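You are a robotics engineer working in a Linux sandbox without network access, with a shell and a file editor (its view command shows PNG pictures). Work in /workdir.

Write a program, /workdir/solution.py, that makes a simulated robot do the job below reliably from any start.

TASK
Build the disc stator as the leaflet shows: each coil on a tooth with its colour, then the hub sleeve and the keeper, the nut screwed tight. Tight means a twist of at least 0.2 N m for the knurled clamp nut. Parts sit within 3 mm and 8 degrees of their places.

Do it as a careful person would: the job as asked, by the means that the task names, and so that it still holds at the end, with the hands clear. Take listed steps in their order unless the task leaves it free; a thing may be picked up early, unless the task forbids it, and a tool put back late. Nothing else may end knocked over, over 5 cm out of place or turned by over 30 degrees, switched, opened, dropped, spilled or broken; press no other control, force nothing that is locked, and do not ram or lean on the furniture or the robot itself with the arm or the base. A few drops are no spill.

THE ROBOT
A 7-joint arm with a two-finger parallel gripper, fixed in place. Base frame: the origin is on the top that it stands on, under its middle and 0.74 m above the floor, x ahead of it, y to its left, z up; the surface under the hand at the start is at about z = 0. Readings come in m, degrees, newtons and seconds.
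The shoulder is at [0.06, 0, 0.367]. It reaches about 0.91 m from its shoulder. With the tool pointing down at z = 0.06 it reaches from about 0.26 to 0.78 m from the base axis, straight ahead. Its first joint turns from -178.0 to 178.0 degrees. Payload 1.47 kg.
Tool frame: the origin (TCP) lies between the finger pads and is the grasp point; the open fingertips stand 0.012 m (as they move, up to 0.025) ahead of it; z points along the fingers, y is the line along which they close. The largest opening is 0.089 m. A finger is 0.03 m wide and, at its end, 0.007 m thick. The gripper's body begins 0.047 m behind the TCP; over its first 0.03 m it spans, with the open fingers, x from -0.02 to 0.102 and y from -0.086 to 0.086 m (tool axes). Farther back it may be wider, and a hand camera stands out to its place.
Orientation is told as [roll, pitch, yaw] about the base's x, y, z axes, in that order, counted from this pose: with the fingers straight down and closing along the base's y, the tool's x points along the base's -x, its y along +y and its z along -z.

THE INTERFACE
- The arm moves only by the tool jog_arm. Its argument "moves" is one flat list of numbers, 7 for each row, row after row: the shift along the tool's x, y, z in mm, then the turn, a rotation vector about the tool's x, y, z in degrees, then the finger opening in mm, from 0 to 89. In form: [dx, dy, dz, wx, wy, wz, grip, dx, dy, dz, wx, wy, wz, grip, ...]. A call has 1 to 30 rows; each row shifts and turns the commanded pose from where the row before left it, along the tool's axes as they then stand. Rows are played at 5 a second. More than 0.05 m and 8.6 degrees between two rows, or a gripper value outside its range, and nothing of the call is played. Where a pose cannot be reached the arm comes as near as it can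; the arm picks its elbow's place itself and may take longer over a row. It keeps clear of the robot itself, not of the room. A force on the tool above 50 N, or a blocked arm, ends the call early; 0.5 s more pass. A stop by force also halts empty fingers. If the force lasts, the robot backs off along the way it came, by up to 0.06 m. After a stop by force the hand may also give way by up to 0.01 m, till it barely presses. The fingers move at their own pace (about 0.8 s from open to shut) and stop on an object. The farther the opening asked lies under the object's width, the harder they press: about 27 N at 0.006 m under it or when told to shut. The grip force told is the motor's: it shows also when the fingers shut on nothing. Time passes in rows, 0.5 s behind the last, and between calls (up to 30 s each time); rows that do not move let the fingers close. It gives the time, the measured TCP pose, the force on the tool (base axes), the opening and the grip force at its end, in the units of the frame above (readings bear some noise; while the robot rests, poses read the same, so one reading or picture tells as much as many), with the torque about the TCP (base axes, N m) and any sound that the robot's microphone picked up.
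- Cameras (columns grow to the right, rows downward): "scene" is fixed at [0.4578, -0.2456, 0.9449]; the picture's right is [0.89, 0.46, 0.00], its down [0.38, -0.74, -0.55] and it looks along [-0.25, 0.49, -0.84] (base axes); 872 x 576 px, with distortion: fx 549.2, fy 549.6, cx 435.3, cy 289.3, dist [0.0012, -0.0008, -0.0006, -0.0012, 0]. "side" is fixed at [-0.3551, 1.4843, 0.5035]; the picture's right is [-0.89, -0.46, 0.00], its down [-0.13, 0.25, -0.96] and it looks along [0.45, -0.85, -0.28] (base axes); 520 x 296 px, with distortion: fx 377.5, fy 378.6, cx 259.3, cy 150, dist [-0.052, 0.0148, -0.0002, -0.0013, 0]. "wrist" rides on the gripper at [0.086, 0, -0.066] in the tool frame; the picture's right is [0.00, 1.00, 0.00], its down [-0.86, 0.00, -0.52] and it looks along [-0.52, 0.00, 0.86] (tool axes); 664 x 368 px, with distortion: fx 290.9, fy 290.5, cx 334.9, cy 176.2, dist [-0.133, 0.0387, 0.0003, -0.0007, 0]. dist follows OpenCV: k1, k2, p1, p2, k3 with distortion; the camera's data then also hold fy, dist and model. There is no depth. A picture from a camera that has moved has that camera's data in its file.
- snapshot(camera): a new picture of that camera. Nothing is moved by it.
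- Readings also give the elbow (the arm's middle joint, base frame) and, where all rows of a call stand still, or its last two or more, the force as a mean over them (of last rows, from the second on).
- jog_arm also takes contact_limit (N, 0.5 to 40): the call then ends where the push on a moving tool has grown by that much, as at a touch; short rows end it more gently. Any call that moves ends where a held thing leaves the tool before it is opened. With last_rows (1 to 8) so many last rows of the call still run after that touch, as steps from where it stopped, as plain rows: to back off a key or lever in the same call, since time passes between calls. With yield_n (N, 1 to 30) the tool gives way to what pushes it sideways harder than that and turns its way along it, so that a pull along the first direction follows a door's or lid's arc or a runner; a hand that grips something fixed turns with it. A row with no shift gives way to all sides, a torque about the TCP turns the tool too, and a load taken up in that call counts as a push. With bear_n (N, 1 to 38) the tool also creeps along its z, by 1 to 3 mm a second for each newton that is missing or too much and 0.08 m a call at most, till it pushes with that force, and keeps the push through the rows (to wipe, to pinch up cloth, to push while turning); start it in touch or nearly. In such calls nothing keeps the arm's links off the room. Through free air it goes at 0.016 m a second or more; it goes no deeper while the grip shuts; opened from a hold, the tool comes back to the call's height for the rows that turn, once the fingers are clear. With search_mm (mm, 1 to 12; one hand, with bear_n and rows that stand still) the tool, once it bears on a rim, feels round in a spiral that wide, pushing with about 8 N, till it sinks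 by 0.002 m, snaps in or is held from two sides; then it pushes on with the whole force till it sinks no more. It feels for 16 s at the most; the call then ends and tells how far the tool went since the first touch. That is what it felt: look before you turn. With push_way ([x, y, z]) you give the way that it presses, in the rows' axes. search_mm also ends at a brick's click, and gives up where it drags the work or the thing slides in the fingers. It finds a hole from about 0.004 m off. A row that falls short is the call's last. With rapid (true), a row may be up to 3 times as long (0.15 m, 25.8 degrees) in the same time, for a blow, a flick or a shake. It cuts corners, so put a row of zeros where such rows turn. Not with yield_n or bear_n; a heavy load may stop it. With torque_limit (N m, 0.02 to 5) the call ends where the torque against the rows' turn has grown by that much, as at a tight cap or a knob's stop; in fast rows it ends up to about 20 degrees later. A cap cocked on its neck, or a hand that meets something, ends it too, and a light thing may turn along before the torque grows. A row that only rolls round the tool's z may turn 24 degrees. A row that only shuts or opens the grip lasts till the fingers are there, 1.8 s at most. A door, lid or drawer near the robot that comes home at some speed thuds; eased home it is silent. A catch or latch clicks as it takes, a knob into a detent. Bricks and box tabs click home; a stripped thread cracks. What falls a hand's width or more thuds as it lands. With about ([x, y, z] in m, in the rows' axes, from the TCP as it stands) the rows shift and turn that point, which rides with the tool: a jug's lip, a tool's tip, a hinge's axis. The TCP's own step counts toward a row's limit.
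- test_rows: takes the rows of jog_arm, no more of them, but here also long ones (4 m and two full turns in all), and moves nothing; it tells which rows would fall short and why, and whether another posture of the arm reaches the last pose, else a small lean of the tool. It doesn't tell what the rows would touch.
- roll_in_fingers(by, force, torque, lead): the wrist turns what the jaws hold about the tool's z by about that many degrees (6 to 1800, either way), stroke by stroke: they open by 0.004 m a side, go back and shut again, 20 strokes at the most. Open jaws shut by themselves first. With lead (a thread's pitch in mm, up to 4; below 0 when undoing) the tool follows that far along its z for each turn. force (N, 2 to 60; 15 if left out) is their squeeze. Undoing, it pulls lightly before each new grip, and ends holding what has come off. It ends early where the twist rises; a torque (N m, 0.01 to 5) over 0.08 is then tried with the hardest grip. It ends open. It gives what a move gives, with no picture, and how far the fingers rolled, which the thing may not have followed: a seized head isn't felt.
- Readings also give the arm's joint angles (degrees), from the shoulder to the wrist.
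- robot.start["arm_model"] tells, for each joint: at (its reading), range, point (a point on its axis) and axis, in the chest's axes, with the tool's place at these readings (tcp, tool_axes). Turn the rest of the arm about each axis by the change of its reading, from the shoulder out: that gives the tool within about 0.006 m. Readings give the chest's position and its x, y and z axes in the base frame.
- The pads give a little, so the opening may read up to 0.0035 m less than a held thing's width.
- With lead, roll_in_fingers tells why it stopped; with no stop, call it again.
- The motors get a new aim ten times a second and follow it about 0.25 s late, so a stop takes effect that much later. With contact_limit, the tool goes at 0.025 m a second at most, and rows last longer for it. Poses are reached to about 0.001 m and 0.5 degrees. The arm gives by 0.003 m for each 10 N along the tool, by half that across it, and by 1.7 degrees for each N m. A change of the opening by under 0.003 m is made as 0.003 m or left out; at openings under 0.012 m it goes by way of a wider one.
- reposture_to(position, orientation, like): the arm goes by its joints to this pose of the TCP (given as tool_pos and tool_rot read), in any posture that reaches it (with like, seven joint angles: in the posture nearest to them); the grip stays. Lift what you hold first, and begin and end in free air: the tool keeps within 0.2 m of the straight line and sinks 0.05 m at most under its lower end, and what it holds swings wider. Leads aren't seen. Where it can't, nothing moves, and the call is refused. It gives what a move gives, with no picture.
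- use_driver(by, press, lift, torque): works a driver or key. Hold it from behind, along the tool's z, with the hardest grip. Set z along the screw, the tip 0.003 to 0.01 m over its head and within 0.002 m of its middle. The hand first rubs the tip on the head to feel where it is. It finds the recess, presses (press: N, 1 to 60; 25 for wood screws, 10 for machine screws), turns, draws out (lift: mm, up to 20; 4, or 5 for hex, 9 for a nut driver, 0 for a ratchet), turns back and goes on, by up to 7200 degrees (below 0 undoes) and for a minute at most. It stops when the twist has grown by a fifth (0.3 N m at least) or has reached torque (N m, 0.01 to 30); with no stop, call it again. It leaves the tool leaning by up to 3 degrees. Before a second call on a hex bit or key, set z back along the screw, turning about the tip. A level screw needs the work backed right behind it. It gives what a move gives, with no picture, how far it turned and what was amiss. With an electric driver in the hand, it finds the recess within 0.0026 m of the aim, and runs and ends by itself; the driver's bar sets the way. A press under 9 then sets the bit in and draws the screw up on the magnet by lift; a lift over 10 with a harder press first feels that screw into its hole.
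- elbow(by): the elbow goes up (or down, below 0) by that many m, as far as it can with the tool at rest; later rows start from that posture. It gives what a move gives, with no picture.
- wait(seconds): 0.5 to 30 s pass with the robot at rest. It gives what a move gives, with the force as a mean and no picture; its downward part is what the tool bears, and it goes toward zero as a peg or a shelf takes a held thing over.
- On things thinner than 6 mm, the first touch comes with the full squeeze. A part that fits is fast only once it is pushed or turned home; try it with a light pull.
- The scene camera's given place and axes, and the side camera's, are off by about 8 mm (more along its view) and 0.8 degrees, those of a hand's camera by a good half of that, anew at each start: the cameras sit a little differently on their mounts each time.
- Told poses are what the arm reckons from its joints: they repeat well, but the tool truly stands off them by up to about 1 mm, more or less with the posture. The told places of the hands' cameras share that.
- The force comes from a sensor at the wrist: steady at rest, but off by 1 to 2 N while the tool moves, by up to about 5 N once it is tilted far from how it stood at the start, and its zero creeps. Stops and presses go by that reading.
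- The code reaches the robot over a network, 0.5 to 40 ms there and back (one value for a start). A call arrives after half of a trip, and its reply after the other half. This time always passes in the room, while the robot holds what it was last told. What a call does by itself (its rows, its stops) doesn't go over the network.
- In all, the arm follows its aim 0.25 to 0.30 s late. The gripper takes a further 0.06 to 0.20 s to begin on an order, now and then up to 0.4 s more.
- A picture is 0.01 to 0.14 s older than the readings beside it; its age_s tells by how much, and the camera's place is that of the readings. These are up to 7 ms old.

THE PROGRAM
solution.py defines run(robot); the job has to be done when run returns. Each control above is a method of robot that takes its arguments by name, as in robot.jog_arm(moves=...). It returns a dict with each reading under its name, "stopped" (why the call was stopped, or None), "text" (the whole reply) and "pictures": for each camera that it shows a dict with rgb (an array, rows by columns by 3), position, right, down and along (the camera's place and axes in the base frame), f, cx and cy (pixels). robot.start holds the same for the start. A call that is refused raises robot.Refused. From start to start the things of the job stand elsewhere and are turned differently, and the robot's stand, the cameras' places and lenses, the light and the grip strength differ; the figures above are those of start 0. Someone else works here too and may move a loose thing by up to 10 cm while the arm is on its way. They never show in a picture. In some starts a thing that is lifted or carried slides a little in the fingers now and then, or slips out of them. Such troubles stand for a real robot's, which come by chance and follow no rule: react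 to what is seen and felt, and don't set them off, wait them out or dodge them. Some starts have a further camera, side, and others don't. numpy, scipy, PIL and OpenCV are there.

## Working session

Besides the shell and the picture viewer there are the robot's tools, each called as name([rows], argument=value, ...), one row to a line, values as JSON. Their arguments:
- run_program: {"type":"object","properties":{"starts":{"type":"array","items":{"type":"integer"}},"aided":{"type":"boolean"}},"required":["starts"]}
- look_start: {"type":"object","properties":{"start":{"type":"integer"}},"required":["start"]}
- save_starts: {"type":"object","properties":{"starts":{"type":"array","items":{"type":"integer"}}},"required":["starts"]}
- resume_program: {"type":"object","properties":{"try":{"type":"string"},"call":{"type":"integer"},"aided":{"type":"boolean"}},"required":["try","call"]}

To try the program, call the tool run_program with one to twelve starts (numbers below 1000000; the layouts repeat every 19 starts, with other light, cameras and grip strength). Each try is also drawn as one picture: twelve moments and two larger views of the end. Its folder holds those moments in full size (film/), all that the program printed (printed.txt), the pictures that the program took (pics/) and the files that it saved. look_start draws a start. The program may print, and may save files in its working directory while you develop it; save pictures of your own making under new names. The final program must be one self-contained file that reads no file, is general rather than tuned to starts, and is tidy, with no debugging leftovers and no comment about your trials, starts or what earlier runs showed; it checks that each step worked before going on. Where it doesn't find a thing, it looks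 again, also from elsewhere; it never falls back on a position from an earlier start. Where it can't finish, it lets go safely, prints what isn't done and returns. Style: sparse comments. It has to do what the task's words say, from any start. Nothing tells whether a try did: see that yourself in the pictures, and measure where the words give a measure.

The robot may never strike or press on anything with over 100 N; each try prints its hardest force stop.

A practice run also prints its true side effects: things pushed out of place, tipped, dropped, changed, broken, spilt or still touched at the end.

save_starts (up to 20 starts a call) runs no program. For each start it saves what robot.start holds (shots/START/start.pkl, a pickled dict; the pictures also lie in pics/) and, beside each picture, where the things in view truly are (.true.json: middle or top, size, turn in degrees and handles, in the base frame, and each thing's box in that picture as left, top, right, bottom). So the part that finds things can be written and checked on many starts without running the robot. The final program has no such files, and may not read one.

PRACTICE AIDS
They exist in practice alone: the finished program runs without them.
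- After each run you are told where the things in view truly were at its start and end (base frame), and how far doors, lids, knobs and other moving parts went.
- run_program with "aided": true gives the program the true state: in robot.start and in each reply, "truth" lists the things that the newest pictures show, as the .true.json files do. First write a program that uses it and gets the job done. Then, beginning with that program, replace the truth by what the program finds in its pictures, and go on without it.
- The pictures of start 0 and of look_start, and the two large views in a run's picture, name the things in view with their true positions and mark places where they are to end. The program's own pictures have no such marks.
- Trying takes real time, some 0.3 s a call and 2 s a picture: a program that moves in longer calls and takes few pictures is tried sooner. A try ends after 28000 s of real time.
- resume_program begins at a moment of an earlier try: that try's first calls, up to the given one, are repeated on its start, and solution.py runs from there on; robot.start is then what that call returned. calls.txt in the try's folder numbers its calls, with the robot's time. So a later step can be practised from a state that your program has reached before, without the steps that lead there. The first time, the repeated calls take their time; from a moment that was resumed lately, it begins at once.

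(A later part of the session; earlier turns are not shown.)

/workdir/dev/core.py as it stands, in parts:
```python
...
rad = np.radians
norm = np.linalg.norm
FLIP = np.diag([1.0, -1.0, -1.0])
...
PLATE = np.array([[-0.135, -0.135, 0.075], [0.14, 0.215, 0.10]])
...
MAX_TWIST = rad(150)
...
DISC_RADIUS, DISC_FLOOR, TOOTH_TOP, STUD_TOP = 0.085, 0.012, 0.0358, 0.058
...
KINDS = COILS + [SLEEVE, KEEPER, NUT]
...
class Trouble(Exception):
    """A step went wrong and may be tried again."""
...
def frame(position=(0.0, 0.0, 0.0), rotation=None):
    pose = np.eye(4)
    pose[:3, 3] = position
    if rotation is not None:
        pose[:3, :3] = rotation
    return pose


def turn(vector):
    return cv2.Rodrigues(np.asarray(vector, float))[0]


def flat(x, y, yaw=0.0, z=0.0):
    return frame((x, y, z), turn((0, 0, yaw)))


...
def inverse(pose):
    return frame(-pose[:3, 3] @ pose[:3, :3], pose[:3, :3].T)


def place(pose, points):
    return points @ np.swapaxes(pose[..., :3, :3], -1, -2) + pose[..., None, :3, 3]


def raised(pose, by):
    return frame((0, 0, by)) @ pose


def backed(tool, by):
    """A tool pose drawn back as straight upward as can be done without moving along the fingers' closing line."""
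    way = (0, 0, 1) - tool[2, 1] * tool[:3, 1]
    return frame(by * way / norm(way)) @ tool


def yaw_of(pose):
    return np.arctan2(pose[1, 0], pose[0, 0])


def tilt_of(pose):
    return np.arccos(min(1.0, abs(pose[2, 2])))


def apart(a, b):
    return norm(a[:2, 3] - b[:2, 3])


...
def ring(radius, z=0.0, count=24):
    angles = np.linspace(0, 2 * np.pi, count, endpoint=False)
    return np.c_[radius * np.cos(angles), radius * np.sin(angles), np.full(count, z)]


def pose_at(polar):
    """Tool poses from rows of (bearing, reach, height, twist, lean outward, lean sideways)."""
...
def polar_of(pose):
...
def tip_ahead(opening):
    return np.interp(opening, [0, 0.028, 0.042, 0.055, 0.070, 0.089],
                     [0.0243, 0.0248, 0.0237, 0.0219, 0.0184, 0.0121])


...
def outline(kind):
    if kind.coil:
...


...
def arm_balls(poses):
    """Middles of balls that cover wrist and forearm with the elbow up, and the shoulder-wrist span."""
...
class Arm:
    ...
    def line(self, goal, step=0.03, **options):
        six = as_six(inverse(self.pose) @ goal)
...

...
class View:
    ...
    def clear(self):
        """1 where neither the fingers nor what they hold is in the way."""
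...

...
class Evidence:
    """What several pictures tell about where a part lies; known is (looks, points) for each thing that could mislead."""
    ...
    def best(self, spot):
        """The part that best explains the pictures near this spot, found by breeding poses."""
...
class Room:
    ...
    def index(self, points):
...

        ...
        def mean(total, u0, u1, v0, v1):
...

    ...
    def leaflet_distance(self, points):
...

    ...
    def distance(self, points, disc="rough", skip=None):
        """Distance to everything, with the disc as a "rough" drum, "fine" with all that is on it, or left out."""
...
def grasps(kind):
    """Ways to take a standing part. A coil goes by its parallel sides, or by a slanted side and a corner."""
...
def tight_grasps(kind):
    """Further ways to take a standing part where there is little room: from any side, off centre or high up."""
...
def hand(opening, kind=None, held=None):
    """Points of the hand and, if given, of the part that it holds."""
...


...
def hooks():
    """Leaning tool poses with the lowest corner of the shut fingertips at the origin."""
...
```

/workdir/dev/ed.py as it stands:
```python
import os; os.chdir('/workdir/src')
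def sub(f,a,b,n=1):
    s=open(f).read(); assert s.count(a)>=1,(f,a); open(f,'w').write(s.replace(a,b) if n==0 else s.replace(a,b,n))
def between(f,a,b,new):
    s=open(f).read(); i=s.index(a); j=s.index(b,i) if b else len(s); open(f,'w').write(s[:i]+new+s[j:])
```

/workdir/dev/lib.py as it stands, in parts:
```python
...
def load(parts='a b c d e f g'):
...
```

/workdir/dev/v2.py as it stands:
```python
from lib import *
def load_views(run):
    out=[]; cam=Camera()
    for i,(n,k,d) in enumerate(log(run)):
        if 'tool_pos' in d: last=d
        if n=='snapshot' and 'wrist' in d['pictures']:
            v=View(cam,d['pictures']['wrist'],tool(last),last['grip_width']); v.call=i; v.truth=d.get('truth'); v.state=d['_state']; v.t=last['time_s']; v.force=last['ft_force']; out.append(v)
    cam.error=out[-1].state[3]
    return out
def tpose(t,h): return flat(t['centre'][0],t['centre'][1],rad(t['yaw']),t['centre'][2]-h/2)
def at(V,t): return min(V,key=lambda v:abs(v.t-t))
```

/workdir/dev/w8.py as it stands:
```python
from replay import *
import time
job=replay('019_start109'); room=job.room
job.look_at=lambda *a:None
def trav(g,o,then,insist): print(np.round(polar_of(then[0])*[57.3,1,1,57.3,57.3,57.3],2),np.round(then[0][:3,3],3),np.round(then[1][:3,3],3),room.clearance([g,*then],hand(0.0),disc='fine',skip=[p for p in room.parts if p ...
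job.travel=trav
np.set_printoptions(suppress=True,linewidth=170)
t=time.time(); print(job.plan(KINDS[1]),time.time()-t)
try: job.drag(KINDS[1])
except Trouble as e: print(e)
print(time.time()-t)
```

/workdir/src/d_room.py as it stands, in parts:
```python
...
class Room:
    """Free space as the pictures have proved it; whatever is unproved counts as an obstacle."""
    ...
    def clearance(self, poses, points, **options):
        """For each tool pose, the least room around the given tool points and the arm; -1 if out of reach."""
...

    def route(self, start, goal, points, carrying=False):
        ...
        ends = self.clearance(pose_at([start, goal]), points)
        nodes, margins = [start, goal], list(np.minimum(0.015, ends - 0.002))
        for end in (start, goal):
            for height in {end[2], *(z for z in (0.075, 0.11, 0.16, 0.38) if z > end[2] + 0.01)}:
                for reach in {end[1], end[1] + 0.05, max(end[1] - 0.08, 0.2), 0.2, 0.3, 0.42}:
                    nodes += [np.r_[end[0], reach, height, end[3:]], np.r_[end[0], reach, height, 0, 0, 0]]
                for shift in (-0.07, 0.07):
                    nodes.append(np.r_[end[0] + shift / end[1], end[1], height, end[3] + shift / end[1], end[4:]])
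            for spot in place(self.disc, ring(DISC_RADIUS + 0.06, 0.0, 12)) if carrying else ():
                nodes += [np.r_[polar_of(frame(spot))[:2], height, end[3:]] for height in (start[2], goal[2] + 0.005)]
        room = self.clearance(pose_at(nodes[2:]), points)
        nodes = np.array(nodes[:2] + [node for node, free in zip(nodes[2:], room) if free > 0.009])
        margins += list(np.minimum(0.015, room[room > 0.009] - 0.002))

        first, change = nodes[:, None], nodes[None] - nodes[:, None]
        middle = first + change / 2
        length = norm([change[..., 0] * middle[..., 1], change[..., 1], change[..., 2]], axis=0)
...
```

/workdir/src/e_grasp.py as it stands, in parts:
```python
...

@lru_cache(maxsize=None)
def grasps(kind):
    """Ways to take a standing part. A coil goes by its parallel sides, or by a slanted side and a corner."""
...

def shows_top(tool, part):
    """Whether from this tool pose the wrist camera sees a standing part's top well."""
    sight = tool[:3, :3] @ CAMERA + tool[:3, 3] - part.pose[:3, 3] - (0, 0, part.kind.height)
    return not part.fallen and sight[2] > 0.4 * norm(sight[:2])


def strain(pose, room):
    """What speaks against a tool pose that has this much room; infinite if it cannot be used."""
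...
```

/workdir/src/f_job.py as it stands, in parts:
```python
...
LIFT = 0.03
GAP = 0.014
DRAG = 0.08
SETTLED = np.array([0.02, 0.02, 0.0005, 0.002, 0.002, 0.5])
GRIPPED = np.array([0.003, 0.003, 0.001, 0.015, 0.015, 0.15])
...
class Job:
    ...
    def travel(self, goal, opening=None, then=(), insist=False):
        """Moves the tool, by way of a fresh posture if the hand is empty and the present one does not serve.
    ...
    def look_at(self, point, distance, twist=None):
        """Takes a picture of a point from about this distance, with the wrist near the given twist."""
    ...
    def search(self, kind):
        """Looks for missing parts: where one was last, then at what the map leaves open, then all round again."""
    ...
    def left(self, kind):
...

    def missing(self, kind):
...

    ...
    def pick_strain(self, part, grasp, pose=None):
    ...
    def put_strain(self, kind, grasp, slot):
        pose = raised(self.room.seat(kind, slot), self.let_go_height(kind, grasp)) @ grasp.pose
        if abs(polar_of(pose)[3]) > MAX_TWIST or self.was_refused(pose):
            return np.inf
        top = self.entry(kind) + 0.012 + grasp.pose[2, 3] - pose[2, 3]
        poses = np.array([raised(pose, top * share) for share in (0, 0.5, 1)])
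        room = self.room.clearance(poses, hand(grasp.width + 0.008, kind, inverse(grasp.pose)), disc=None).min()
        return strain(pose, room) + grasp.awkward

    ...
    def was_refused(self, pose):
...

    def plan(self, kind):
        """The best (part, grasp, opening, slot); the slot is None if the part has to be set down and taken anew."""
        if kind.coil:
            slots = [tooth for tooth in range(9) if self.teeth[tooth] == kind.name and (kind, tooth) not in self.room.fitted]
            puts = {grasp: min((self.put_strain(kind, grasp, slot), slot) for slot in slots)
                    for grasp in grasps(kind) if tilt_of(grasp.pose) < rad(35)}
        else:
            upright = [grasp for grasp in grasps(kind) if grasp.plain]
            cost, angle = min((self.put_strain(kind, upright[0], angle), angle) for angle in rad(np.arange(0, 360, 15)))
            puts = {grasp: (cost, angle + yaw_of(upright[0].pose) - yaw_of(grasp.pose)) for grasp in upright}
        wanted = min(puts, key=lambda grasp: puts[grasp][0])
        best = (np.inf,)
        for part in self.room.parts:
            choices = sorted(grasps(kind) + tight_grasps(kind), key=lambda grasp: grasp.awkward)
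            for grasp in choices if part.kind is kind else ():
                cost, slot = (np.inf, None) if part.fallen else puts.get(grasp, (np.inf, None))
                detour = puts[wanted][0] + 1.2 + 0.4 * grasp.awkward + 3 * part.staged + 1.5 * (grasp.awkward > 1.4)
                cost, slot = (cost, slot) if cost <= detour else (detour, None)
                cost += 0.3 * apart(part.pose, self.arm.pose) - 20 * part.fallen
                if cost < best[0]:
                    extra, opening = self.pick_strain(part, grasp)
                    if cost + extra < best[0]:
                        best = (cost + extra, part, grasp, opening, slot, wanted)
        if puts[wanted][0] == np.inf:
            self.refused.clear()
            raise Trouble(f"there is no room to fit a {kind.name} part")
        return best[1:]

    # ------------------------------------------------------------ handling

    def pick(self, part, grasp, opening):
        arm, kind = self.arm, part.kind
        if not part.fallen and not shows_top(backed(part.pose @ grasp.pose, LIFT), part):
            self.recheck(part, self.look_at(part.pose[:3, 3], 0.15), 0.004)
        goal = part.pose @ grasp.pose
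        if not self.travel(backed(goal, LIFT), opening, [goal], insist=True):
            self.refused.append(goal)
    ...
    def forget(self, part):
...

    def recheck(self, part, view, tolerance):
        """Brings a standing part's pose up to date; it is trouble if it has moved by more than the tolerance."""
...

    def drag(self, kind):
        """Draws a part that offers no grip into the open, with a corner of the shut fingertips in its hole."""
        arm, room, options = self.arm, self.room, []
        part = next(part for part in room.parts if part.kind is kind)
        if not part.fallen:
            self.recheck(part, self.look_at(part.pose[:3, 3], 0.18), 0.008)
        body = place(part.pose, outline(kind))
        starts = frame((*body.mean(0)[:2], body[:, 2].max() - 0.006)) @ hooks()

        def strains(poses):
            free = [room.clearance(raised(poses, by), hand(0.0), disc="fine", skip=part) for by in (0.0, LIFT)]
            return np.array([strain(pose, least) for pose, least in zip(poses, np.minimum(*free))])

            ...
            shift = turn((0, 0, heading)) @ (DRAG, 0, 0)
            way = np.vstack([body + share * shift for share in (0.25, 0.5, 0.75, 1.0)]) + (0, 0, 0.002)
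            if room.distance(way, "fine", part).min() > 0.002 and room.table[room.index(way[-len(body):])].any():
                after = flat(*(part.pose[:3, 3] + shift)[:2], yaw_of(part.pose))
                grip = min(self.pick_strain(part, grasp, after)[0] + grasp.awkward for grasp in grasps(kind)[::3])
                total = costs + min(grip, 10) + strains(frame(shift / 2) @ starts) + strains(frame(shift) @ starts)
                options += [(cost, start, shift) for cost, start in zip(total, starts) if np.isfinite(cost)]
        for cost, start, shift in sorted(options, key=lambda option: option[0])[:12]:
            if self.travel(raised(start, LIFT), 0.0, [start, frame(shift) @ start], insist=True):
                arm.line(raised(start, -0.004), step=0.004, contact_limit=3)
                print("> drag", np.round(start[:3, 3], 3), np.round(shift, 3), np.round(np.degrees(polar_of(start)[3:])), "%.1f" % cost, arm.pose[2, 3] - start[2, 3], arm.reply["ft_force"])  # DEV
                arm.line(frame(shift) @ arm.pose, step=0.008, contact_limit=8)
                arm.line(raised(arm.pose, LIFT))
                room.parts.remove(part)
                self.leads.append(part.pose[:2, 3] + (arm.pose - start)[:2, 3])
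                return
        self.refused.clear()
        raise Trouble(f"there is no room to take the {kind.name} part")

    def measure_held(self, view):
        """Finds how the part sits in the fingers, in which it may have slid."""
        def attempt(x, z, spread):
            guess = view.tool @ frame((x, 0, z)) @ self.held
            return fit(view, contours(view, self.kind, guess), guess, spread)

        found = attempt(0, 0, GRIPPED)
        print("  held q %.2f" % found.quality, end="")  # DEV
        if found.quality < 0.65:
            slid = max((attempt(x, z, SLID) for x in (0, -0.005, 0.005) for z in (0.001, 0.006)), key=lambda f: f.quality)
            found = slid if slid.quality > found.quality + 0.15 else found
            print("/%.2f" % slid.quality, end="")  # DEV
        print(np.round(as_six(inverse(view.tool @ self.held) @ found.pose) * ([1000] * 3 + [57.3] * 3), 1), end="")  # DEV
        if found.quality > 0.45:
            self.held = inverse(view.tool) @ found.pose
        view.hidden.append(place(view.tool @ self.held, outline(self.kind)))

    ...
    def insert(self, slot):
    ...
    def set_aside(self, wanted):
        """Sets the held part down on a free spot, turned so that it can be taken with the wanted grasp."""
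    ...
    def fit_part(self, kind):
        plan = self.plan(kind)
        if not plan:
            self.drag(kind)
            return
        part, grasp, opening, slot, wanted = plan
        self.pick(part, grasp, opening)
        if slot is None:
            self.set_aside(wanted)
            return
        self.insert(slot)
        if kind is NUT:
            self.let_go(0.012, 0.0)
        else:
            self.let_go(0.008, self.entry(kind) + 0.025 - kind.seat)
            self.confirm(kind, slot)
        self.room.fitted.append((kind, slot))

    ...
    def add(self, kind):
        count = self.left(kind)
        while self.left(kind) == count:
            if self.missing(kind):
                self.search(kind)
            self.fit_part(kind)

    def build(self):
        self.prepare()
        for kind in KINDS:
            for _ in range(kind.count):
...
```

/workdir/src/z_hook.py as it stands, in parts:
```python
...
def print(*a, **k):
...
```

```bash
cd /workdir/src; PYTHONPATH=../dev python3 - <<'E'
from ed import *
sub('d_room.py','''            for spot in place(self.disc, ring(DISC_RADIUS + 0.06''','''            nodes += [polar_of(pose_at(end)[0] @ frame((0, 0, -back))) for back in (0.05, 0.12)]
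            for spot in place(self.disc, ring(DISC_RADIUS + 0.06''')
sub('f_job.py','for by in (0.0, LIFT)]\n            return np.array([strain','for by in (0.0, HOVER)]\n            return np.array([strain')
sub('f_job.py','self.travel(raised(start, LIFT), 0.0,','self.travel(raised(start, HOVER), 0.0,')
sub('f_job.py','''                arm.line(raised(arm.pose, LIFT))
                room.parts.remove(part)''','''                arm.line(raised(arm.pose, HOVER))
                room.parts.remove(part)''')
sub('f_job.py','DRAG = 0.08\n','DRAG, HOVER = 0.08, 0.015\n')
E
cd ../dev; sed -i 's/,arm_balls(then\[:1\])\[1\].round(3))/,arm_balls(np.array(then))[1].round(3))/' w8.py; python3 w8.py 2>&1 | cut -c1-170
cat > w15.py <<'E'
from v2 import *
import collections
np.set_printoptions(suppress=True,linewidth=170)
V=[v for v in load_views('022_start121') if v.t<=94][-3:]
part=Evidence(V,KINDS[0],[]).best(np.array([0.333,0.506,0.022])); print(np.round(part.pose,2),part.score)
room=Room(); room.free[:]=True; room.disc=V[-1].state[2]; room.leaflet=flat(0.586-0.0965,0.48,0.0)
why=collections.Counter(); good=[]
for g in grasps(part.kind)+tight_grasps(part.kind):
    pose=part.pose@g.pose
    if pose[2,2]>-0.5: why['flat']+=1
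    elif abs(pose[2,1])>0.7: why['roll']+=1
    elif abs(polar_of(pose)[3])>MAX_TWIST: why['twist']+=1
    elif place(pose,hand(g.width+GAP))[:,2].min()<0.002: why['table']+=1
    else:
        poses=np.array([backed(pose,LIFT*s) for s in (0,.5,1)]); good.append((room.clearance(poses,hand(g.width+GAP),disc='fine').min(),g.width,g.awkward,*np.degrees(polar_of(pose)[3:]),pose[2,1]))
print(why,len(good)); print(np.round(sorted(good,reverse=True)[:8],3))
E
python3 w15.py
```

```text
trouble there is no room to take and fit a yellow part
() 1.7836620807647705
[ 31.04   0.12   0.04  46.04 -12.06  48.53] [0.166 0.064 0.043] [ 0.206 -0.006  0.043] [0.01  0.003 0.032] [0.23  0.285]
[30.24  0.11  0.04 30.24  0.21 50.  ] [0.158 0.057 0.041] [ 0.198 -0.012  0.041] [0.008 0.002 0.036] [0.207 0.267]
[ 31.17   0.12   0.04 106.17 -11.96  48.55] [0.167 0.064 0.043] [ 0.207 -0.005  0.043] [0.009 0.002 0.031] [0.23  0.285]
[ 31.17   0.12   0.04 -73.84 -11.96  48.55] [0.167 0.064 0.043] [ 0.207 -0.005  0.043] [0.009 0.002 0.031] [0.23  0.285]
[ 30.21   0.13   0.04 -29.79   0.18  50.  ] [0.173 0.066 0.041] [ 0.213 -0.003  0.041] [0.01  0.002 0.027] [0.215 0.273]
[ 31.04   0.12   0.04  46.04 -12.06  48.53] [0.166 0.064 0.043] [ 0.166 -0.016  0.043] [0.01  0.003 0.011] [0.23  0.258]
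[ 31.04   0.12   0.04  46.04 -12.06  48.53] [0.166 0.064 0.043] [ 0.186 -0.014  0.043] [0.01  0.003 0.031] [0.23  0.273]
[ 30.21   0.13   0.04 -29.79   0.18  50.  ] [0.173 0.066 0.041] [ 0.194 -0.011  0.041] [0.01  0.002 0.023] [0.215 0.264]
[30.24  0.11  0.04 30.24  0.21 50.  ] [0.158 0.057 0.041] [ 0.178 -0.02   0.041] [0.008 0.002 0.018] [0.207 0.258]
[ 31.17   0.12   0.04 106.17 -11.96  48.55] [0.167 0.064 0.043] [ 0.167 -0.016  0.043] [0.009 0.002 0.006] [0.23  0.258]
[ 31.17   0.12   0.04 -73.84 -11.96  48.55] [0.167 0.064 0.043] [ 0.167 -0.016  0.043] [0.009 0.002 0.006] [0.23  0.258]
[ 31.17   0.12   0.04 106.17 -11.96  48.55] [0.167 0.064 0.043] [ 0.187 -0.013  0.043] [0.009 0.002 0.027] [0.23  0.273]
there is no room to take the yellow part
2.477543830871582
[[ 0.02  0.    1.    0.32]
 [-0.01  1.   -0.    0.5 ]
 [-1.   -0.01  0.02  0.02]
 [ 0.    0.    0.    1.  ]] 0.8107651304361256
Counter({'flat': 922, 'table': 128, 'roll': 24}) 0
[]
```

```bash
cd /workdir/dev; tail -32 ../runs/022_start121/dev.txt | cut -c1-150 | uniq -c | awk 'NR<9||NR>26'; cat > w16.py <<'E'
from lib import *
np.set_printoptions(suppress=True,linewidth=170)
room=pickle.load(open('/tmp/room109.pkl','rb'))
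part=[p for p in room.parts if p.kind.name=='yellow'][0]; kind=part.kind
body = place(part.pose, outline(kind)); starts = frame((*body.mean(0)[:2], body[:, 2].max() - 0.006)) @ hooks()
res=[]
for s in starts:
    P=place(s,hand(0.0)); o=np.maximum(PLATE[0]-P,P-PLATE[1]); d=norm(np.maximum(o,0),axis=1)+np.minimum(o.max(1),0); a=room.distance(P,'fine',part)
    res.append((min(a.min(),arm_balls(s[None])[1][0]-0.125),d.min(),room.leaflet_distance(P).min(),*hand(0.0)[a.argmin()],*P[a.argmin()],*np.degrees(polar_of(s)[3:])))
print(np.round(sorted(res,reverse=True)[:6],3))
E
python3 w16.py
```

```text
      1 > drag [0.349 0.51  0.065] [-0.069  0.04   0.   ] [ 0. 13. 22.] -2.5 0.0028172575588713694 [0.3, 0.3, 1.4]
      3   search red [0.28 0.54] 1
      1   rough 0.87 [0.353 0.504 0.02 ] 89
      1 > fallen red 0.80 [0.341 0.504 0.023] 90 569.4
      1   straighten [ 54. -36.   5. 140.   3.  76.  -3.]
      1 > drag [0.344 0.513 0.066] [-0.   -0.08  0.  ] [  1.  12. -22.] -2.4 0.002112530186971856 [-0.5, 0.6, 0.8]
      3   search red [0.35 0.42] 1
      1   rough 0.77 [0.351 0.507 0.021] 89
[[  0.004   0.013   0.013   0.111   0.014  -0.068   0.127  -0.024   0.136 178.665 -26.002  42.707]
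 [  0.003   0.018   0.006   0.02   -0.052  -0.047   0.226   0.081   0.079  46.038 -12.064  48.523]
 [  0.002   0.002   0.021  -0.055   0.022  -0.086   0.137  -0.025   0.102  30.241   0.21   50.   ]
 [  0.002   0.002   0.007  -0.02   -0.052  -0.047   0.142   0.033   0.098 -29.792   0.181  50.   ]
 [  0.002   0.002   0.016  -0.021   0.052  -0.056   0.14   -0.007   0.073  61.001   0.874  49.992]
 [  0.002   0.006   0.005  -0.02   -0.052  -0.047   0.235   0.074   0.066 106.165 -11.957  48.549]]
```

```bash
cd /workdir/dev; tail -12 ../runs/022_start121/dev.txt | cut -c1-150 | uniq -c; cd ../src;  PYTHONPATH=../dev python3 - <<'E'
from ed import *
between('e_grasp.py','@lru_cache(maxsize=None)\ndef hooks','def shows_top','''def tips_at(point, rotations):
    """Tool poses with the lowest corner or edge of the shut fingertips at this point."""
    corners = np.array([(x, y, tip_ahead(0.0)) for x in (-0.015, 0.015) for y in (-0.008, 0.008)])
    poses = []
    for rotation in rotations:
        turned = corners @ rotation.T
        poses.append(frame(point - turned[turned[:, 2] < turned[:, 2].min() + 1e-4].mean(0), rotation))
    return np.array(poses)


def strokes(part):
    """Ways to shift a part with the shut fingertips, as (tool poses to start from, shifts to choose from).

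    A coil on its side is pushed over; anything else is drawn along by its hole."""
    body = place(part.pose, outline(part.kind))
    top = np.r_[body.mean(0)[:2], body[:, 2].max() - 0.007]
    if part.kind.coil and tilt_of(part.pose) > rad(60):
        axis = part.pose[:3, 2] * (1, 1, 0) / norm(part.pose[:2, 2])
        for way in (axis, -axis):
            facing = turn((0, 0, np.arctan2(way[1], way[0])))
            rotations = [facing @ turn((0, lean, 0)) @ turn((0, 0, side)) @ FLIP
                         for lean in rad([0, -15, -30, -45]) for side in rad([90, -90])]
            yield tips_at(top - 0.027 * way, rotations), [0.052 * way]
    else:
        rotations = [turn((0, 0, heading)) @ turn((0, lean, 0)) @ turn((0, 0, roll)) @ FLIP
                     for heading in rad(np.arange(0, 360, 15)) for lean in rad([22, 30, 38, 48])
                     for roll in rad(np.arange(0, 360, 15)) if abs(np.sin(2 * roll)) > 0.1]
        yield tips_at(top, rotations), ring(0.08)


''')
between('f_job.py','    def drag(self','    def measure_held','''    def shift(self, part):
        """Moves a part that offers no grip with the shut fingertips."""
        arm, room, kind, options = self.arm, self.room, part.kind, []
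        if not part.fallen:
            self.recheck(part, self.look_at(part.pose[:3, 3], 0.18), 0.008)
        body = raised(part.pose, 0.002) @ np.c_[outline(kind), np.ones(len(outline(kind)))].T

        def strains(poses):
            free = [room.clearance(raised(poses, by), hand(0.0), disc="fine", skip=part) for by in (0.0, HOVER)]
            return np.array([strain(pose, least) for pose, least in zip(poses, np.minimum(*free))])

        for starts, shifts in strokes(part):
            costs = strains(starts) + 2 * starts[:, 2, 2]
            starts, costs = starts[np.argsort(costs)[:30]], np.sort(costs)[:30]
            for shift in shifts:
                way = np.vstack([body + share * shift for share in (0.25, 0.5, 0.75, 1.0)])
                blocked = room.distance(way, "fine", part).min() < 0.002 or not room.table[room.index(way)].any()
                after = flat(*(part.pose[:3, 3] + shift)[:2], yaw_of(part.pose))
                grip = 20 if blocked else min(self.pick_strain(part, grasp, after)[0] for grasp in grasps(kind)[::3])
                total = costs + min(grip, 10 + 10 * blocked) + strains(frame(shift) @ starts)
                options += [(cost, start, shift) for cost, start in zip(total, starts) if np.isfinite(cost)]
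        tried = len(self.refused)
        for cost, start, shift in sorted(options, key=lambda option: option[0]):
            if len(self.refused) < tried + 6 and not self.was_refused(start):
                self.refused.append(start)
                if self.travel(raised(start, HOVER), 0.0, [start, frame(shift) @ start]):
                    touched = arm.line(raised(start, -0.002), step=0.004, contact_limit=3)
                    print("> drag", np.round(start[:3, 3], 3), np.round(shift, 3), np.round(np.degrees(polar_of(start)[3:])), "%.1f %.4f" % (cost, arm.pose[2, 3] - start[2, 3]), arm.reply["ft_force"])  # DEV
                    arm.line(frame(shift - (0, 0, 0.001 * bool(touched))) @ arm.pose, step=0.008, contact_limit=10)
                    arm.line(raised(arm.pose, HOVER))
                    self.forget(part)
                    raise Trouble(f"the {kind.name} part offers no grip")
        raise Trouble(f"there is no room to take the {kind.name} part")

''')
sub('f_job.py','body = raised(part.pose, 0.002) @ np.c_[outline(kind), np.ones(len(outline(kind)))].T','body = place(raised(part.pose, 0.002), outline(kind))')
sub('f_job.py','DRAG, HOVER = 0.08, 0.015\n','HOVER = 0.015\n')
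between('f_job.py','    def plan(self','    # ------------------------------------------------------------ handling','''    def plan_puts(self, kind):
        """For each grasp that serves to fit a part, its cost and the best slot."""
        if kind.coil:
            slots = [tooth for tooth in range(9) if self.teeth[tooth] == kind.name and (kind, tooth) not in self.room.fitted]
            return {grasp: min((self.put_strain(kind, grasp, slot), slot) for slot in slots)
                    for grasp in grasps(kind) if tilt_of(grasp.pose) < rad(35)}
        upright = [grasp for grasp in grasps(kind) if grasp.plain]
        cost, angle = min((self.put_strain(kind, upright[0], angle), angle) for angle in rad(np.arange(0, 360, 15)))
        return {grasp: (cost, angle + yaw_of(upright[0].pose) - yaw_of(grasp.pose)) for grasp in upright}

    def plan_pick(self, parts, puts):
        """The best (part, grasp, opening, slot), if any; the slot is None if the part has to be taken anew first."""
        best, easiest = (np.inf,), min(cost for cost, _ in puts.values())
        for part in parts:
            for grasp in sorted(grasps(part.kind) + tight_grasps(part.kind), key=lambda grasp: grasp.awkward):
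                cost, slot = (np.inf, None) if part.fallen else puts.get(grasp, (np.inf, None))
                detour = easiest + 1.2 + 0.4 * grasp.awkward + 3 * part.staged + 1.5 * (grasp.awkward > 1.4)
                cost, slot = (cost, slot) if cost <= detour else (detour, None)
                cost += 0.3 * apart(part.pose, self.arm.pose)
                if cost < best[0]:
                    extra, opening = self.pick_strain(part, grasp)
                    if cost + extra < best[0]:
                        best = (cost + extra, part, grasp, opening, slot)
        return best[1:]

''')
between('f_job.py','        plan = self.plan(kind)','        self.insert(slot)','''        """Takes a part of this kind, a fallen one first, and fits it or sets it down for a better grip."""
        parts = [part for part in self.room.parts if part.kind is kind]
        parts = [part for part in parts if part.fallen] or parts
        puts = self.plan_puts(kind)
        wanted = min(puts, key=lambda grasp: puts[grasp][0])
        if puts[wanted][0] == np.inf:
            self.refused.clear()
            raise Trouble(f"there is no room to fit a {kind.name} part")
        part, grasp, opening, slot = self.plan_pick(parts, puts) or self.shift(parts[0])
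        self.pick(part, grasp, opening)
        if slot is None:
            self.set_aside(wanted)
            return
''')
sub('f_job.py','''        room = self.room.clearance(poses, hand(grasp.width + 0.008, kind, inverse(grasp.pose)), disc=None).min()
''','''        fallen = next((part for part in self.room.parts if part.fallen), None)
        room = self.room.clearance(poses, hand(grasp.width + 0.008, kind, inverse(grasp.pose)), disc=None, skip=fallen).min()
''')
sub('f_job.py','''        count = self.left(kind)
        while self.left(kind) == count:
            if self.missing(kind):
                self.search(kind)
            self.fit_part(kind)
''','''        count = self.left(kind)
        for _ in range(4):
            if self.missing(kind):
                self.search(kind)
            self.fit_part(kind)
            if self.left(kind) < count:
                return
        raise Trouble(f"no grip on the {kind.name} part serves to fit it")
''')
E
cd ../dev; sed -i 's/print(job.plan(KINDS\[1\]),time.time()-t)/pass/; s/job.drag(KINDS\[1\])/job.fit_part(KINDS[1])/; s/then,insist)/then,insist=0)/' w8.py; python3 w8.py 2>&1 | cut -c1-170
```

```text
      3   search red [0.35 0.42] 1
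      1   rough 0.74 [0.354 0.504 0.021] 87
      1 > fallen red 0.82 [0.344 0.501 0.024] 90 669.6
      1  pick red [0.334 0.501] 48/2.9 w 0.0476 J7 -130.6 t 683.2
      4   TROUBLE there is no free spot on the table 684.2
      1 Stopped: there is no free spot on the table. Not done: 1 x red, 3 x yellow, 3 x blue, 1 x sleeve, 1 x keeper, 1 x nut, tightening the nut.
      1 real 444 s, cpu 68 s
trouble there is no room to take and fit a yellow part
[33.14  0.12  0.04 33.14 -7.81 37.19] [0.159 0.064 0.042] [ 0.199 -0.005  0.042] [0.008 0.005 0.031] [0.174 0.227]
[30.72  0.11  0.04 30.72  0.6  48.  ] [0.157 0.058 0.04 ] [ 0.197 -0.012  0.04 ] [0.007 0.004 0.035] [0.198 0.258]
[31.29  0.12  0.04 46.3   1.08 47.99] [0.16  0.061 0.041] [ 0.2   -0.008  0.041] [0.003 0.007 0.034] [0.198 0.257]
[ 29.8    0.13   0.04 -15.2   -0.17  48.  ] [0.177 0.067 0.038] [ 0.217 -0.003  0.038] [0.008 0.002 0.026] [0.211 0.268]
[30.43  0.13  0.04  0.43 10.11 36.63] [0.174 0.067 0.039] [ 0.214 -0.002  0.039] [0.002 0.002 0.026] [0.149 0.205]
[ 29.78   0.11   0.04 149.79 -21.3   21.13] [0.16  0.057 0.04 ] [ 0.2   -0.012  0.04 ] [0.006 0.002 0.035] [0.172 0.211]
there is no room to take the yellow part
3.7859044075012207
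```

```bash
cd /workdir/src; wc -l *.py; cat a_head.py b_arm.py
```

```text
  279 a_head.py
   78 b_arm.py
  102 c_view.py
  184 c_w_find.py
  108 c_x_fallen.py
  195 d_room.py
  104 e_grasp.py
  669 f_job.py
   12 g_run.py
   29 y_drop.py
   24 y_probe.py
   32 z_hook.py
 1816 total
"""Builds the disc stator: nine coils by colour, the hub sleeve, the keeper and the clamp nut."""
import heapq
from contextlib import suppress
from dataclasses import dataclass
from functools import lru_cache

import cv2
import numpy as np
from scipy.ndimage import gaussian_filter1d, median_filter
from scipy.optimize import least_squares
from scipy.spatial.transform import Rotation

rad = np.radians
norm = np.linalg.norm
FLIP = np.diag([1.0, -1.0, -1.0])

# The robot
SHOULDER = np.array([0.06, 0.0, 0.367])
UPPER_ARM, FOREARM, WRIST_BACK, WRIST_ASIDE = 0.2977, 0.3512, 0.247, 0.076
PLATE = np.array([[-0.135, -0.135, 0.075], [0.14, 0.215, 0.10]])
PILLARS = [(0.0, 0.0, 0.12, 0.075), (0.06, 0.0, 0.068, 0.42),
           (-0.10, 0.17, 0.027, 2.0), (-0.10, 0.17, 0.043, 0.115)]  # x, y, radius, top
MAX_TWIST = rad(150)
CAMERA = np.array([0.086, 0.0, -0.066])
STAND = np.array([0.0, 0.30, 0.38, 0.0, 0.0, 0.0])

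# The things; each one's frame lies in the middle of its underside
LEAFLET_WIDTH, LEAFLET_DEPTH, LEAFLET_RIDGE, LEAFLET_TOP = 0.42, 0.193, 0.153, 0.265
DISC_RADIUS, DISC_FLOOR, TOOTH_TOP, STUD_TOP = 0.085, 0.012, 0.0358, 0.058
TOOTH_CIRCLE, DOT_CIRCLE, DOT_RADIUS = 0.0595, 0.0634, 0.0075
TOOTH_ANGLES = rad(40.0) * np.arange(9)
COIL_HOLE = np.array([[-0.0145, -0.0075], [0.0145, -0.01807], [0.0145, 0.01807], [-0.0145, 0.0075]])
COIL_RIM, COIL_WALL = 0.00514, 0.0065
NUT_PITCH = 0.00125
COLOURS = ("red", "yellow", "blue")


@dataclass(frozen=True)
class Kind:
    name: str
    count: int
    height: float
    radius: float
    seat: float
    width: float
    face: float = 0.0
    bore: float = 0.0

    @property
    def coil(self):
        return self.name in COLOURS


COILS = [Kind(colour, 3, 0.020, 0.030, DISC_FLOOR, 0.042) for colour in COLOURS]
SLEEVE = Kind("sleeve", 1, 0.020, 0.014, DISC_FLOOR, 0.028, 0.0137, 0.0054)
KEEPER = Kind("keeper", 1, 0.018, 0.0425, 0.032, 0.0334, 0.0167, 0.0046)
NUT = Kind("nut", 1, 0.016, 0.014, 0.050, 0.0275, 0.0135, 0.0046)
KINDS = COILS + [SLEEVE, KEEPER, NUT]


@dataclass(eq=False)
class Part:
    kind: Kind
    pose: np.ndarray
    score: float = 0.0
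    staged: bool = False
    fallen: bool = False


class Trouble(Exception):
    """A step went wrong and may be tried again."""


class Lost(Trouble):
    """A part cannot be found anywhere."""


# ---------------------------------------------------------------- frames

def frame(position=(0.0, 0.0, 0.0), rotation=None):
    pose = np.eye(4)
    pose[:3, 3] = position
    if rotation is not None:
        pose[:3, :3] = rotation
    return pose


def turn(vector):
    return cv2.Rodrigues(np.asarray(vector, float))[0]


def flat(x, y, yaw=0.0, z=0.0):
    return frame((x, y, z), turn((0, 0, yaw)))


def nudge(six):
    return frame(six[:3], turn(six[3:]))


def as_six(pose):
    return np.r_[pose[:3, 3], Rotation.from_matrix(pose[:3, :3]).as_rotvec()]


def inverse(pose):
    return frame(-pose[:3, 3] @ pose[:3, :3], pose[:3, :3].T)


def place(pose, points):
    return points @ np.swapaxes(pose[..., :3, :3], -1, -2) + pose[..., None, :3, 3]


def raised(pose, by):
    return frame((0, 0, by)) @ pose


def backed(tool, by):
    """A tool pose drawn back as straight upward as can be done without moving along the fingers' closing line."""
    way = (0, 0, 1) - tool[2, 1] * tool[:3, 1]
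    return frame(by * way / norm(way)) @ tool


def yaw_of(pose):
    return np.arctan2(pose[1, 0], pose[0, 0])


def tilt_of(pose):
    return np.arccos(min(1.0, abs(pose[2, 2])))


def apart(a, b):
    return norm(a[:2, 3] - b[:2, 3])


def wrap(angle):
    return (angle + np.pi) % (2 * np.pi) - np.pi


def ring(radius, z=0.0, count=24):
    angles = np.linspace(0, 2 * np.pi, count, endpoint=False)
    return np.c_[radius * np.cos(angles), radius * np.sin(angles), np.full(count, z)]


def pose_at(polar):
    """Tool poses from rows of (bearing, reach, height, twist, lean outward, lean sideways)."""
    bearing, reach, height, twist, outward, sideways = np.atleast_2d(polar).T
    zero = np.zeros_like(bearing)
    rotation = (Rotation.from_rotvec(np.c_[zero, zero, bearing])
                * Rotation.from_rotvec(np.c_[sideways, -outward, zero])
                * Rotation.from_rotvec(np.c_[zero, zero, -twist]))
    poses = np.tile(np.eye(4), (len(bearing), 1, 1))
    poses[:, :3, :3] = rotation.as_matrix() @ FLIP
    poses[:, :3, 3] = np.c_[SHOULDER[0] + reach * np.cos(bearing), reach * np.sin(bearing), height]
    return poses


def polar_of(pose):
    x, y = pose[:2, 3] - SHOULDER[:2]
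    bearing = np.arctan2(y, x)
    rotation = turn((0, 0, -bearing)) @ pose[:3, :3] @ FLIP
    lean = np.array([-rotation[1, 2], rotation[0, 2], 0.0])
    lean *= np.arccos(np.clip(rotation[2, 2], -1, 1)) / max(norm(lean), 1e-9)
    twist = -yaw_of(turn(-lean) @ rotation)
    return np.array([bearing, np.hypot(x, y), pose[2, 3], twist, -lean[1], lean[0]])


def sweep(a, b, step=0.04, angle=rad(8)):
    """Poses along the straight line between two polar poses, both ends included."""
    change = b - a
    length = norm([change[0] * max(a[1], b[1]), change[1], change[2]])
    turning = abs(change[0] - change[3]) + norm(change[4:]) + abs(change[0]) * max(norm(a[4:]), norm(b[4:]))
    return pose_at(np.linspace(a, b, int(max(length / step, turning / angle)) + 2))


# ---------------------------------------------------------------- shapes

def tip_ahead(opening):
    return np.interp(opening, [0, 0.028, 0.042, 0.055, 0.070, 0.089],
                     [0.0243, 0.0248, 0.0237, 0.0219, 0.0184, 0.0121])


def finger_blocks(opening):
    """One finger as stacked sections of (z, half width, inner y, outer y) in tool axes."""
    tip, half = tip_ahead(opening), opening / 2
    knuckle = np.interp(opening, [0, 0.036, 0.056, 0.089], [0.058, 0.069, 0.076, 0.087])
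    level = np.interp(opening, [0.036, 0.056, 0.089], [-0.052, -0.058, -0.075])
    return [((tip, 0.015, half, half + 0.008), (tip - 0.030, 0.015, half, half + 0.013)),
            ((tip - 0.030, 0.016, half, half + 0.015), (tip - 0.052, 0.018, half, half + 0.023)),
            ((tip - 0.052, 0.016, half, half + 0.023), (level, 0.008, 0.02, knuckle)),
            ((level, 0.008, 0.02, knuckle), (-0.10, 0.008, 0.02, 0.055))]


def shell(low, high, spacing):
    """Points on the skin between two rectangles, each given as (z, x0, x1, y0, y1)."""
    def steps(length):
        return np.linspace(0, 1, int(np.ceil(abs(length) / spacing)) + 1)

    points = []
    levels = steps(high[0] - low[0])
    for share in levels:
        z, x0, x1, y0, y1 = np.add(low, share * np.subtract(high, low))
        u, v = np.meshgrid(steps(x1 - x0), steps(y1 - y0))
        keep = (u % 1 == 0) | (v % 1 == 0) | (share == 0)
        points.append(np.c_[x0 + u[keep] * (x1 - x0), y0 + v[keep] * (y1 - y0), np.full(keep.sum(), z)])
    return np.vstack(points)


@lru_cache(maxsize=None)
def hand_points(opening_mm):
    finger = np.vstack([shell((a[0], -a[1], *a[1:]), (b[0], -b[1], *b[1:]), spacing)
                        for (a, b), spacing in zip(finger_blocks(opening_mm / 1000), (0.008, 0.013, 0.02, 0.02))])
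    body = [((-0.047, -0.020, 0.020, -0.052, 0.052), (-0.075, -0.024, 0.024, -0.052, 0.052), 0.013),
            ((-0.090, -0.032, 0.032, -0.052, 0.052), (-0.155, -0.038, 0.038, -0.048, 0.048), 0.022),
            ((-0.086, -0.055, -0.032, -0.022, 0.022), (-0.124, -0.055, -0.032, -0.022, 0.022), 0.016),
            ((-0.068, 0.077, 0.111, -0.014, 0.014), (-0.104, 0.077, 0.111, -0.014, 0.014), 0.018),
            ((-0.105, 0.060, 0.095, -0.010, 0.010), (-0.135, 0.037, 0.050, -0.010, 0.010), 0.020)]
    return np.vstack([finger, finger * (1, -1, 1), ring(0.05, -0.17, 16), ring(0.042, -0.20, 12)]
                     + [shell(*block) for block in body])


def coil_edge(offset, z, count=8, inset=0.1):
    """Points along the four sides of a coil's hole, moved outward, and their normals."""
    points, normals = [], []
    for a, b in zip(COIL_HOLE, np.roll(COIL_HOLE, -1, 0)):
        outward = np.array([b[1] - a[1], a[0] - b[0]]) / norm(b - a)
        for share in np.linspace(inset, 1 - inset, count):
            points.append([*(a + share * (b - a) + offset * outward), z])
            normals.append([*outward, 0.0])
    return np.array(points), np.array(normals)


COIL_SIDES = coil_edge(0.0, 0.0, 1, 0.5)


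def beyond_hole(points):
    """How far points in a coil's frame lie outside of its hole."""
    middles, normals = COIL_SIDES
    return (points[..., :2] @ normals[:, :2].T - (middles * normals).sum(1)).max(-1)


@lru_cache(maxsize=None)
def outline(kind):
    if kind.coil:
        return np.vstack([coil_edge(COIL_WALL, z, 4, 0.0)[0] for z in (0.0, kind.height)])
    return np.vstack([ring(kind.radius, 0.0, 16), ring(kind.radius, 0.003, 16), ring(kind.face, kind.height, 16)])


def part_distance(part, points):
    local = place(inverse(part.pose), points)
    kind, radial, z = part.kind, norm(local[:, :2], axis=1), local[:, 2]
    if kind.coil:
        return np.maximum.reduce([beyond_hole(local) - COIL_WALL, radial - kind.radius, z - kind.height, -z])
    foot, hub = np.maximum(radial - kind.radius, z - 0.004), np.maximum(radial - kind.face, z - kind.height)
    return np.maximum(np.minimum(foot, hub), -z)


def disc_distance(disc, points):
    """Distance to the bare disc: its plate, teeth and stud."""
    x, y, z = place(inverse(disc), points).T
    radial, angle = np.hypot(x, y), (np.arctan2(y, x) + rad(20)) % rad(40) - rad(20)
    tooth = beyond_hole(np.c_[radial * np.cos(angle) - TOOTH_CIRCLE, radial * np.sin(angle)])
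    return np.minimum.reduce([np.maximum(radial - DISC_RADIUS, z - DISC_FLOOR), np.maximum(tooth, z - TOOTH_TOP),
                              np.maximum(radial - 0.004, z - STUD_TOP)])


def arm_balls(poses):
    """Middles of balls that cover wrist and forearm with the elbow up, and the shoulder-wrist span."""
    along = poses[:, :3, 2]
    neck = poses[:, :3, 3] - WRIST_BACK * along
    inward = (SHOULDER - neck) * (1, 1, 0)
    inward -= along * (inward * along).sum(1, keepdims=True)
    wrist = neck + WRIST_ASIDE * inward / norm(inward, axis=1, keepdims=True)
    span = norm(wrist - SHOULDER, axis=1, keepdims=True)
    line = (wrist - SHOULDER) / span
    up = (0, 0, 1) - line * line[:, 2:]
    foot = (span ** 2 + UPPER_ARM ** 2 - FOREARM ** 2) / (2 * span)
    rise = np.sqrt(np.maximum(UPPER_ARM ** 2 - foot ** 2, 0))
    elbow = SHOULDER + foot * line + rise * up / norm(up, axis=1, keepdims=True)
    balls = [neck, (neck + wrist) / 2] + [wrist + share * (elbow - wrist) for share in (0, 0.15, 0.3, 0.5, 0.7)]
    return np.stack(balls, 1), span[:, 0]


# ---------------------------------------------------------------- the arm

class Arm:
    def __init__(self, robot):
        self.robot = robot
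        self.opening = 0.089
        self.read(robot.start)

    def read(self, reply):
        self.reply = reply
        rotation = Rotation.from_euler("xyz", reply["tool_rot"], degrees=True).as_matrix()
        self.pose = frame(reply["tool_pos"], rotation @ np.diag([-1.0, 1.0, -1.0]))
        self.width = reply["grip_width"]
        return reply

    def rows(self, poses, opening):
        rows = []
        for a, b in zip(poses, poses[1:]):
            six = as_six(inverse(a) @ b)
            rows += [*(1000 * six[:3]), *np.degrees(six[3:]), 1000 * opening]
        return [float(value) for value in rows]

    def follow(self, poses, **options):
        """Goes from where the tool is through these poses; tells why it stopped, if it did."""
        for first in range(0, len(poses), 30):
            rows = self.rows([self.pose, *poses[first:first + 30]], self.opening)
            stopped = self.read(self.robot.jog_arm(moves=rows, **options))["stopped"]
            if stopped:
                return stopped
        return None

    def line(self, goal, step=0.03, **options):
        six = as_six(inverse(self.pose) @ goal)
        count = int(max(norm(six[:3]) / step, norm(six[3:]) / rad(8))) + 1
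        return self.follow([self.pose @ nudge(six * (i + 1) / count) for i in range(count)], **options)

    def swing(self, polar):
        return self.follow(sweep(polar_of(self.pose), polar)[1:])

    def grip(self, opening):
        self.opening = opening
        self.read(self.robot.jog_arm(moves=[0, 0, 0, 0, 0, 0, 1000 * opening]))

    def screw(self, down, angle, step=rad(8), **options):
        """Moves along and about the tool's z from the commanded pose, which under load is not the measured one."""
        count = max(1, int(np.ceil(abs(angle) / step)))
        row = [0, 0, 1000 * down / count, 0, 0, float(np.degrees(angle)) / count, 1000 * self.opening]
        return self.read(self.robot.jog_arm(moves=row * count, **options))["stopped"]

    def shortfall(self, poses, opening):
        return self.robot.test_rows(moves=self.rows([self.pose, *poses], opening)).get("would fall short")

    def unfold(self):
        """Rises and draws in from the start pose."""
        self.line(raised(self.pose, max(0.0, STAND[2] - self.pose[2, 3])), step=0.04)
        polar = polar_of(self.pose)
        polar[1] = STAND[1]
        self.line(pose_at(polar)[0], step=0.04)
        self.straighten()

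    def straighten(self):
        """Takes the posture with the elbow up and the wrist in mid-range, in free air, if need be in stages."""
        bearing = np.degrees(polar_of(self.pose)[0])
        position, orientation = self.pose[:3, 3].tolist(), [0, 0, float(bearing % 360 - 180)]
        for share in (1.0, 0.5, 1.0, 0.25, 0.5, 1.0):
            if self.skew > rad(10):
                like = np.array(self.reply["joint angles"])
                like += share * ((bearing, -30, 0, 130, 0, 80, 0) - like)
                with suppress(self.robot.Refused):
                    self.read(self.robot.reposture_to(position=position, orientation=orientation, like=like.tolist()))

    @property
    def skew(self):
        """How far elbow or forearm have wandered from that posture."""
        joints = self.reply["joint angles"]
        return rad(max(abs(joints[2]), abs(joints[4]) - 45))
```

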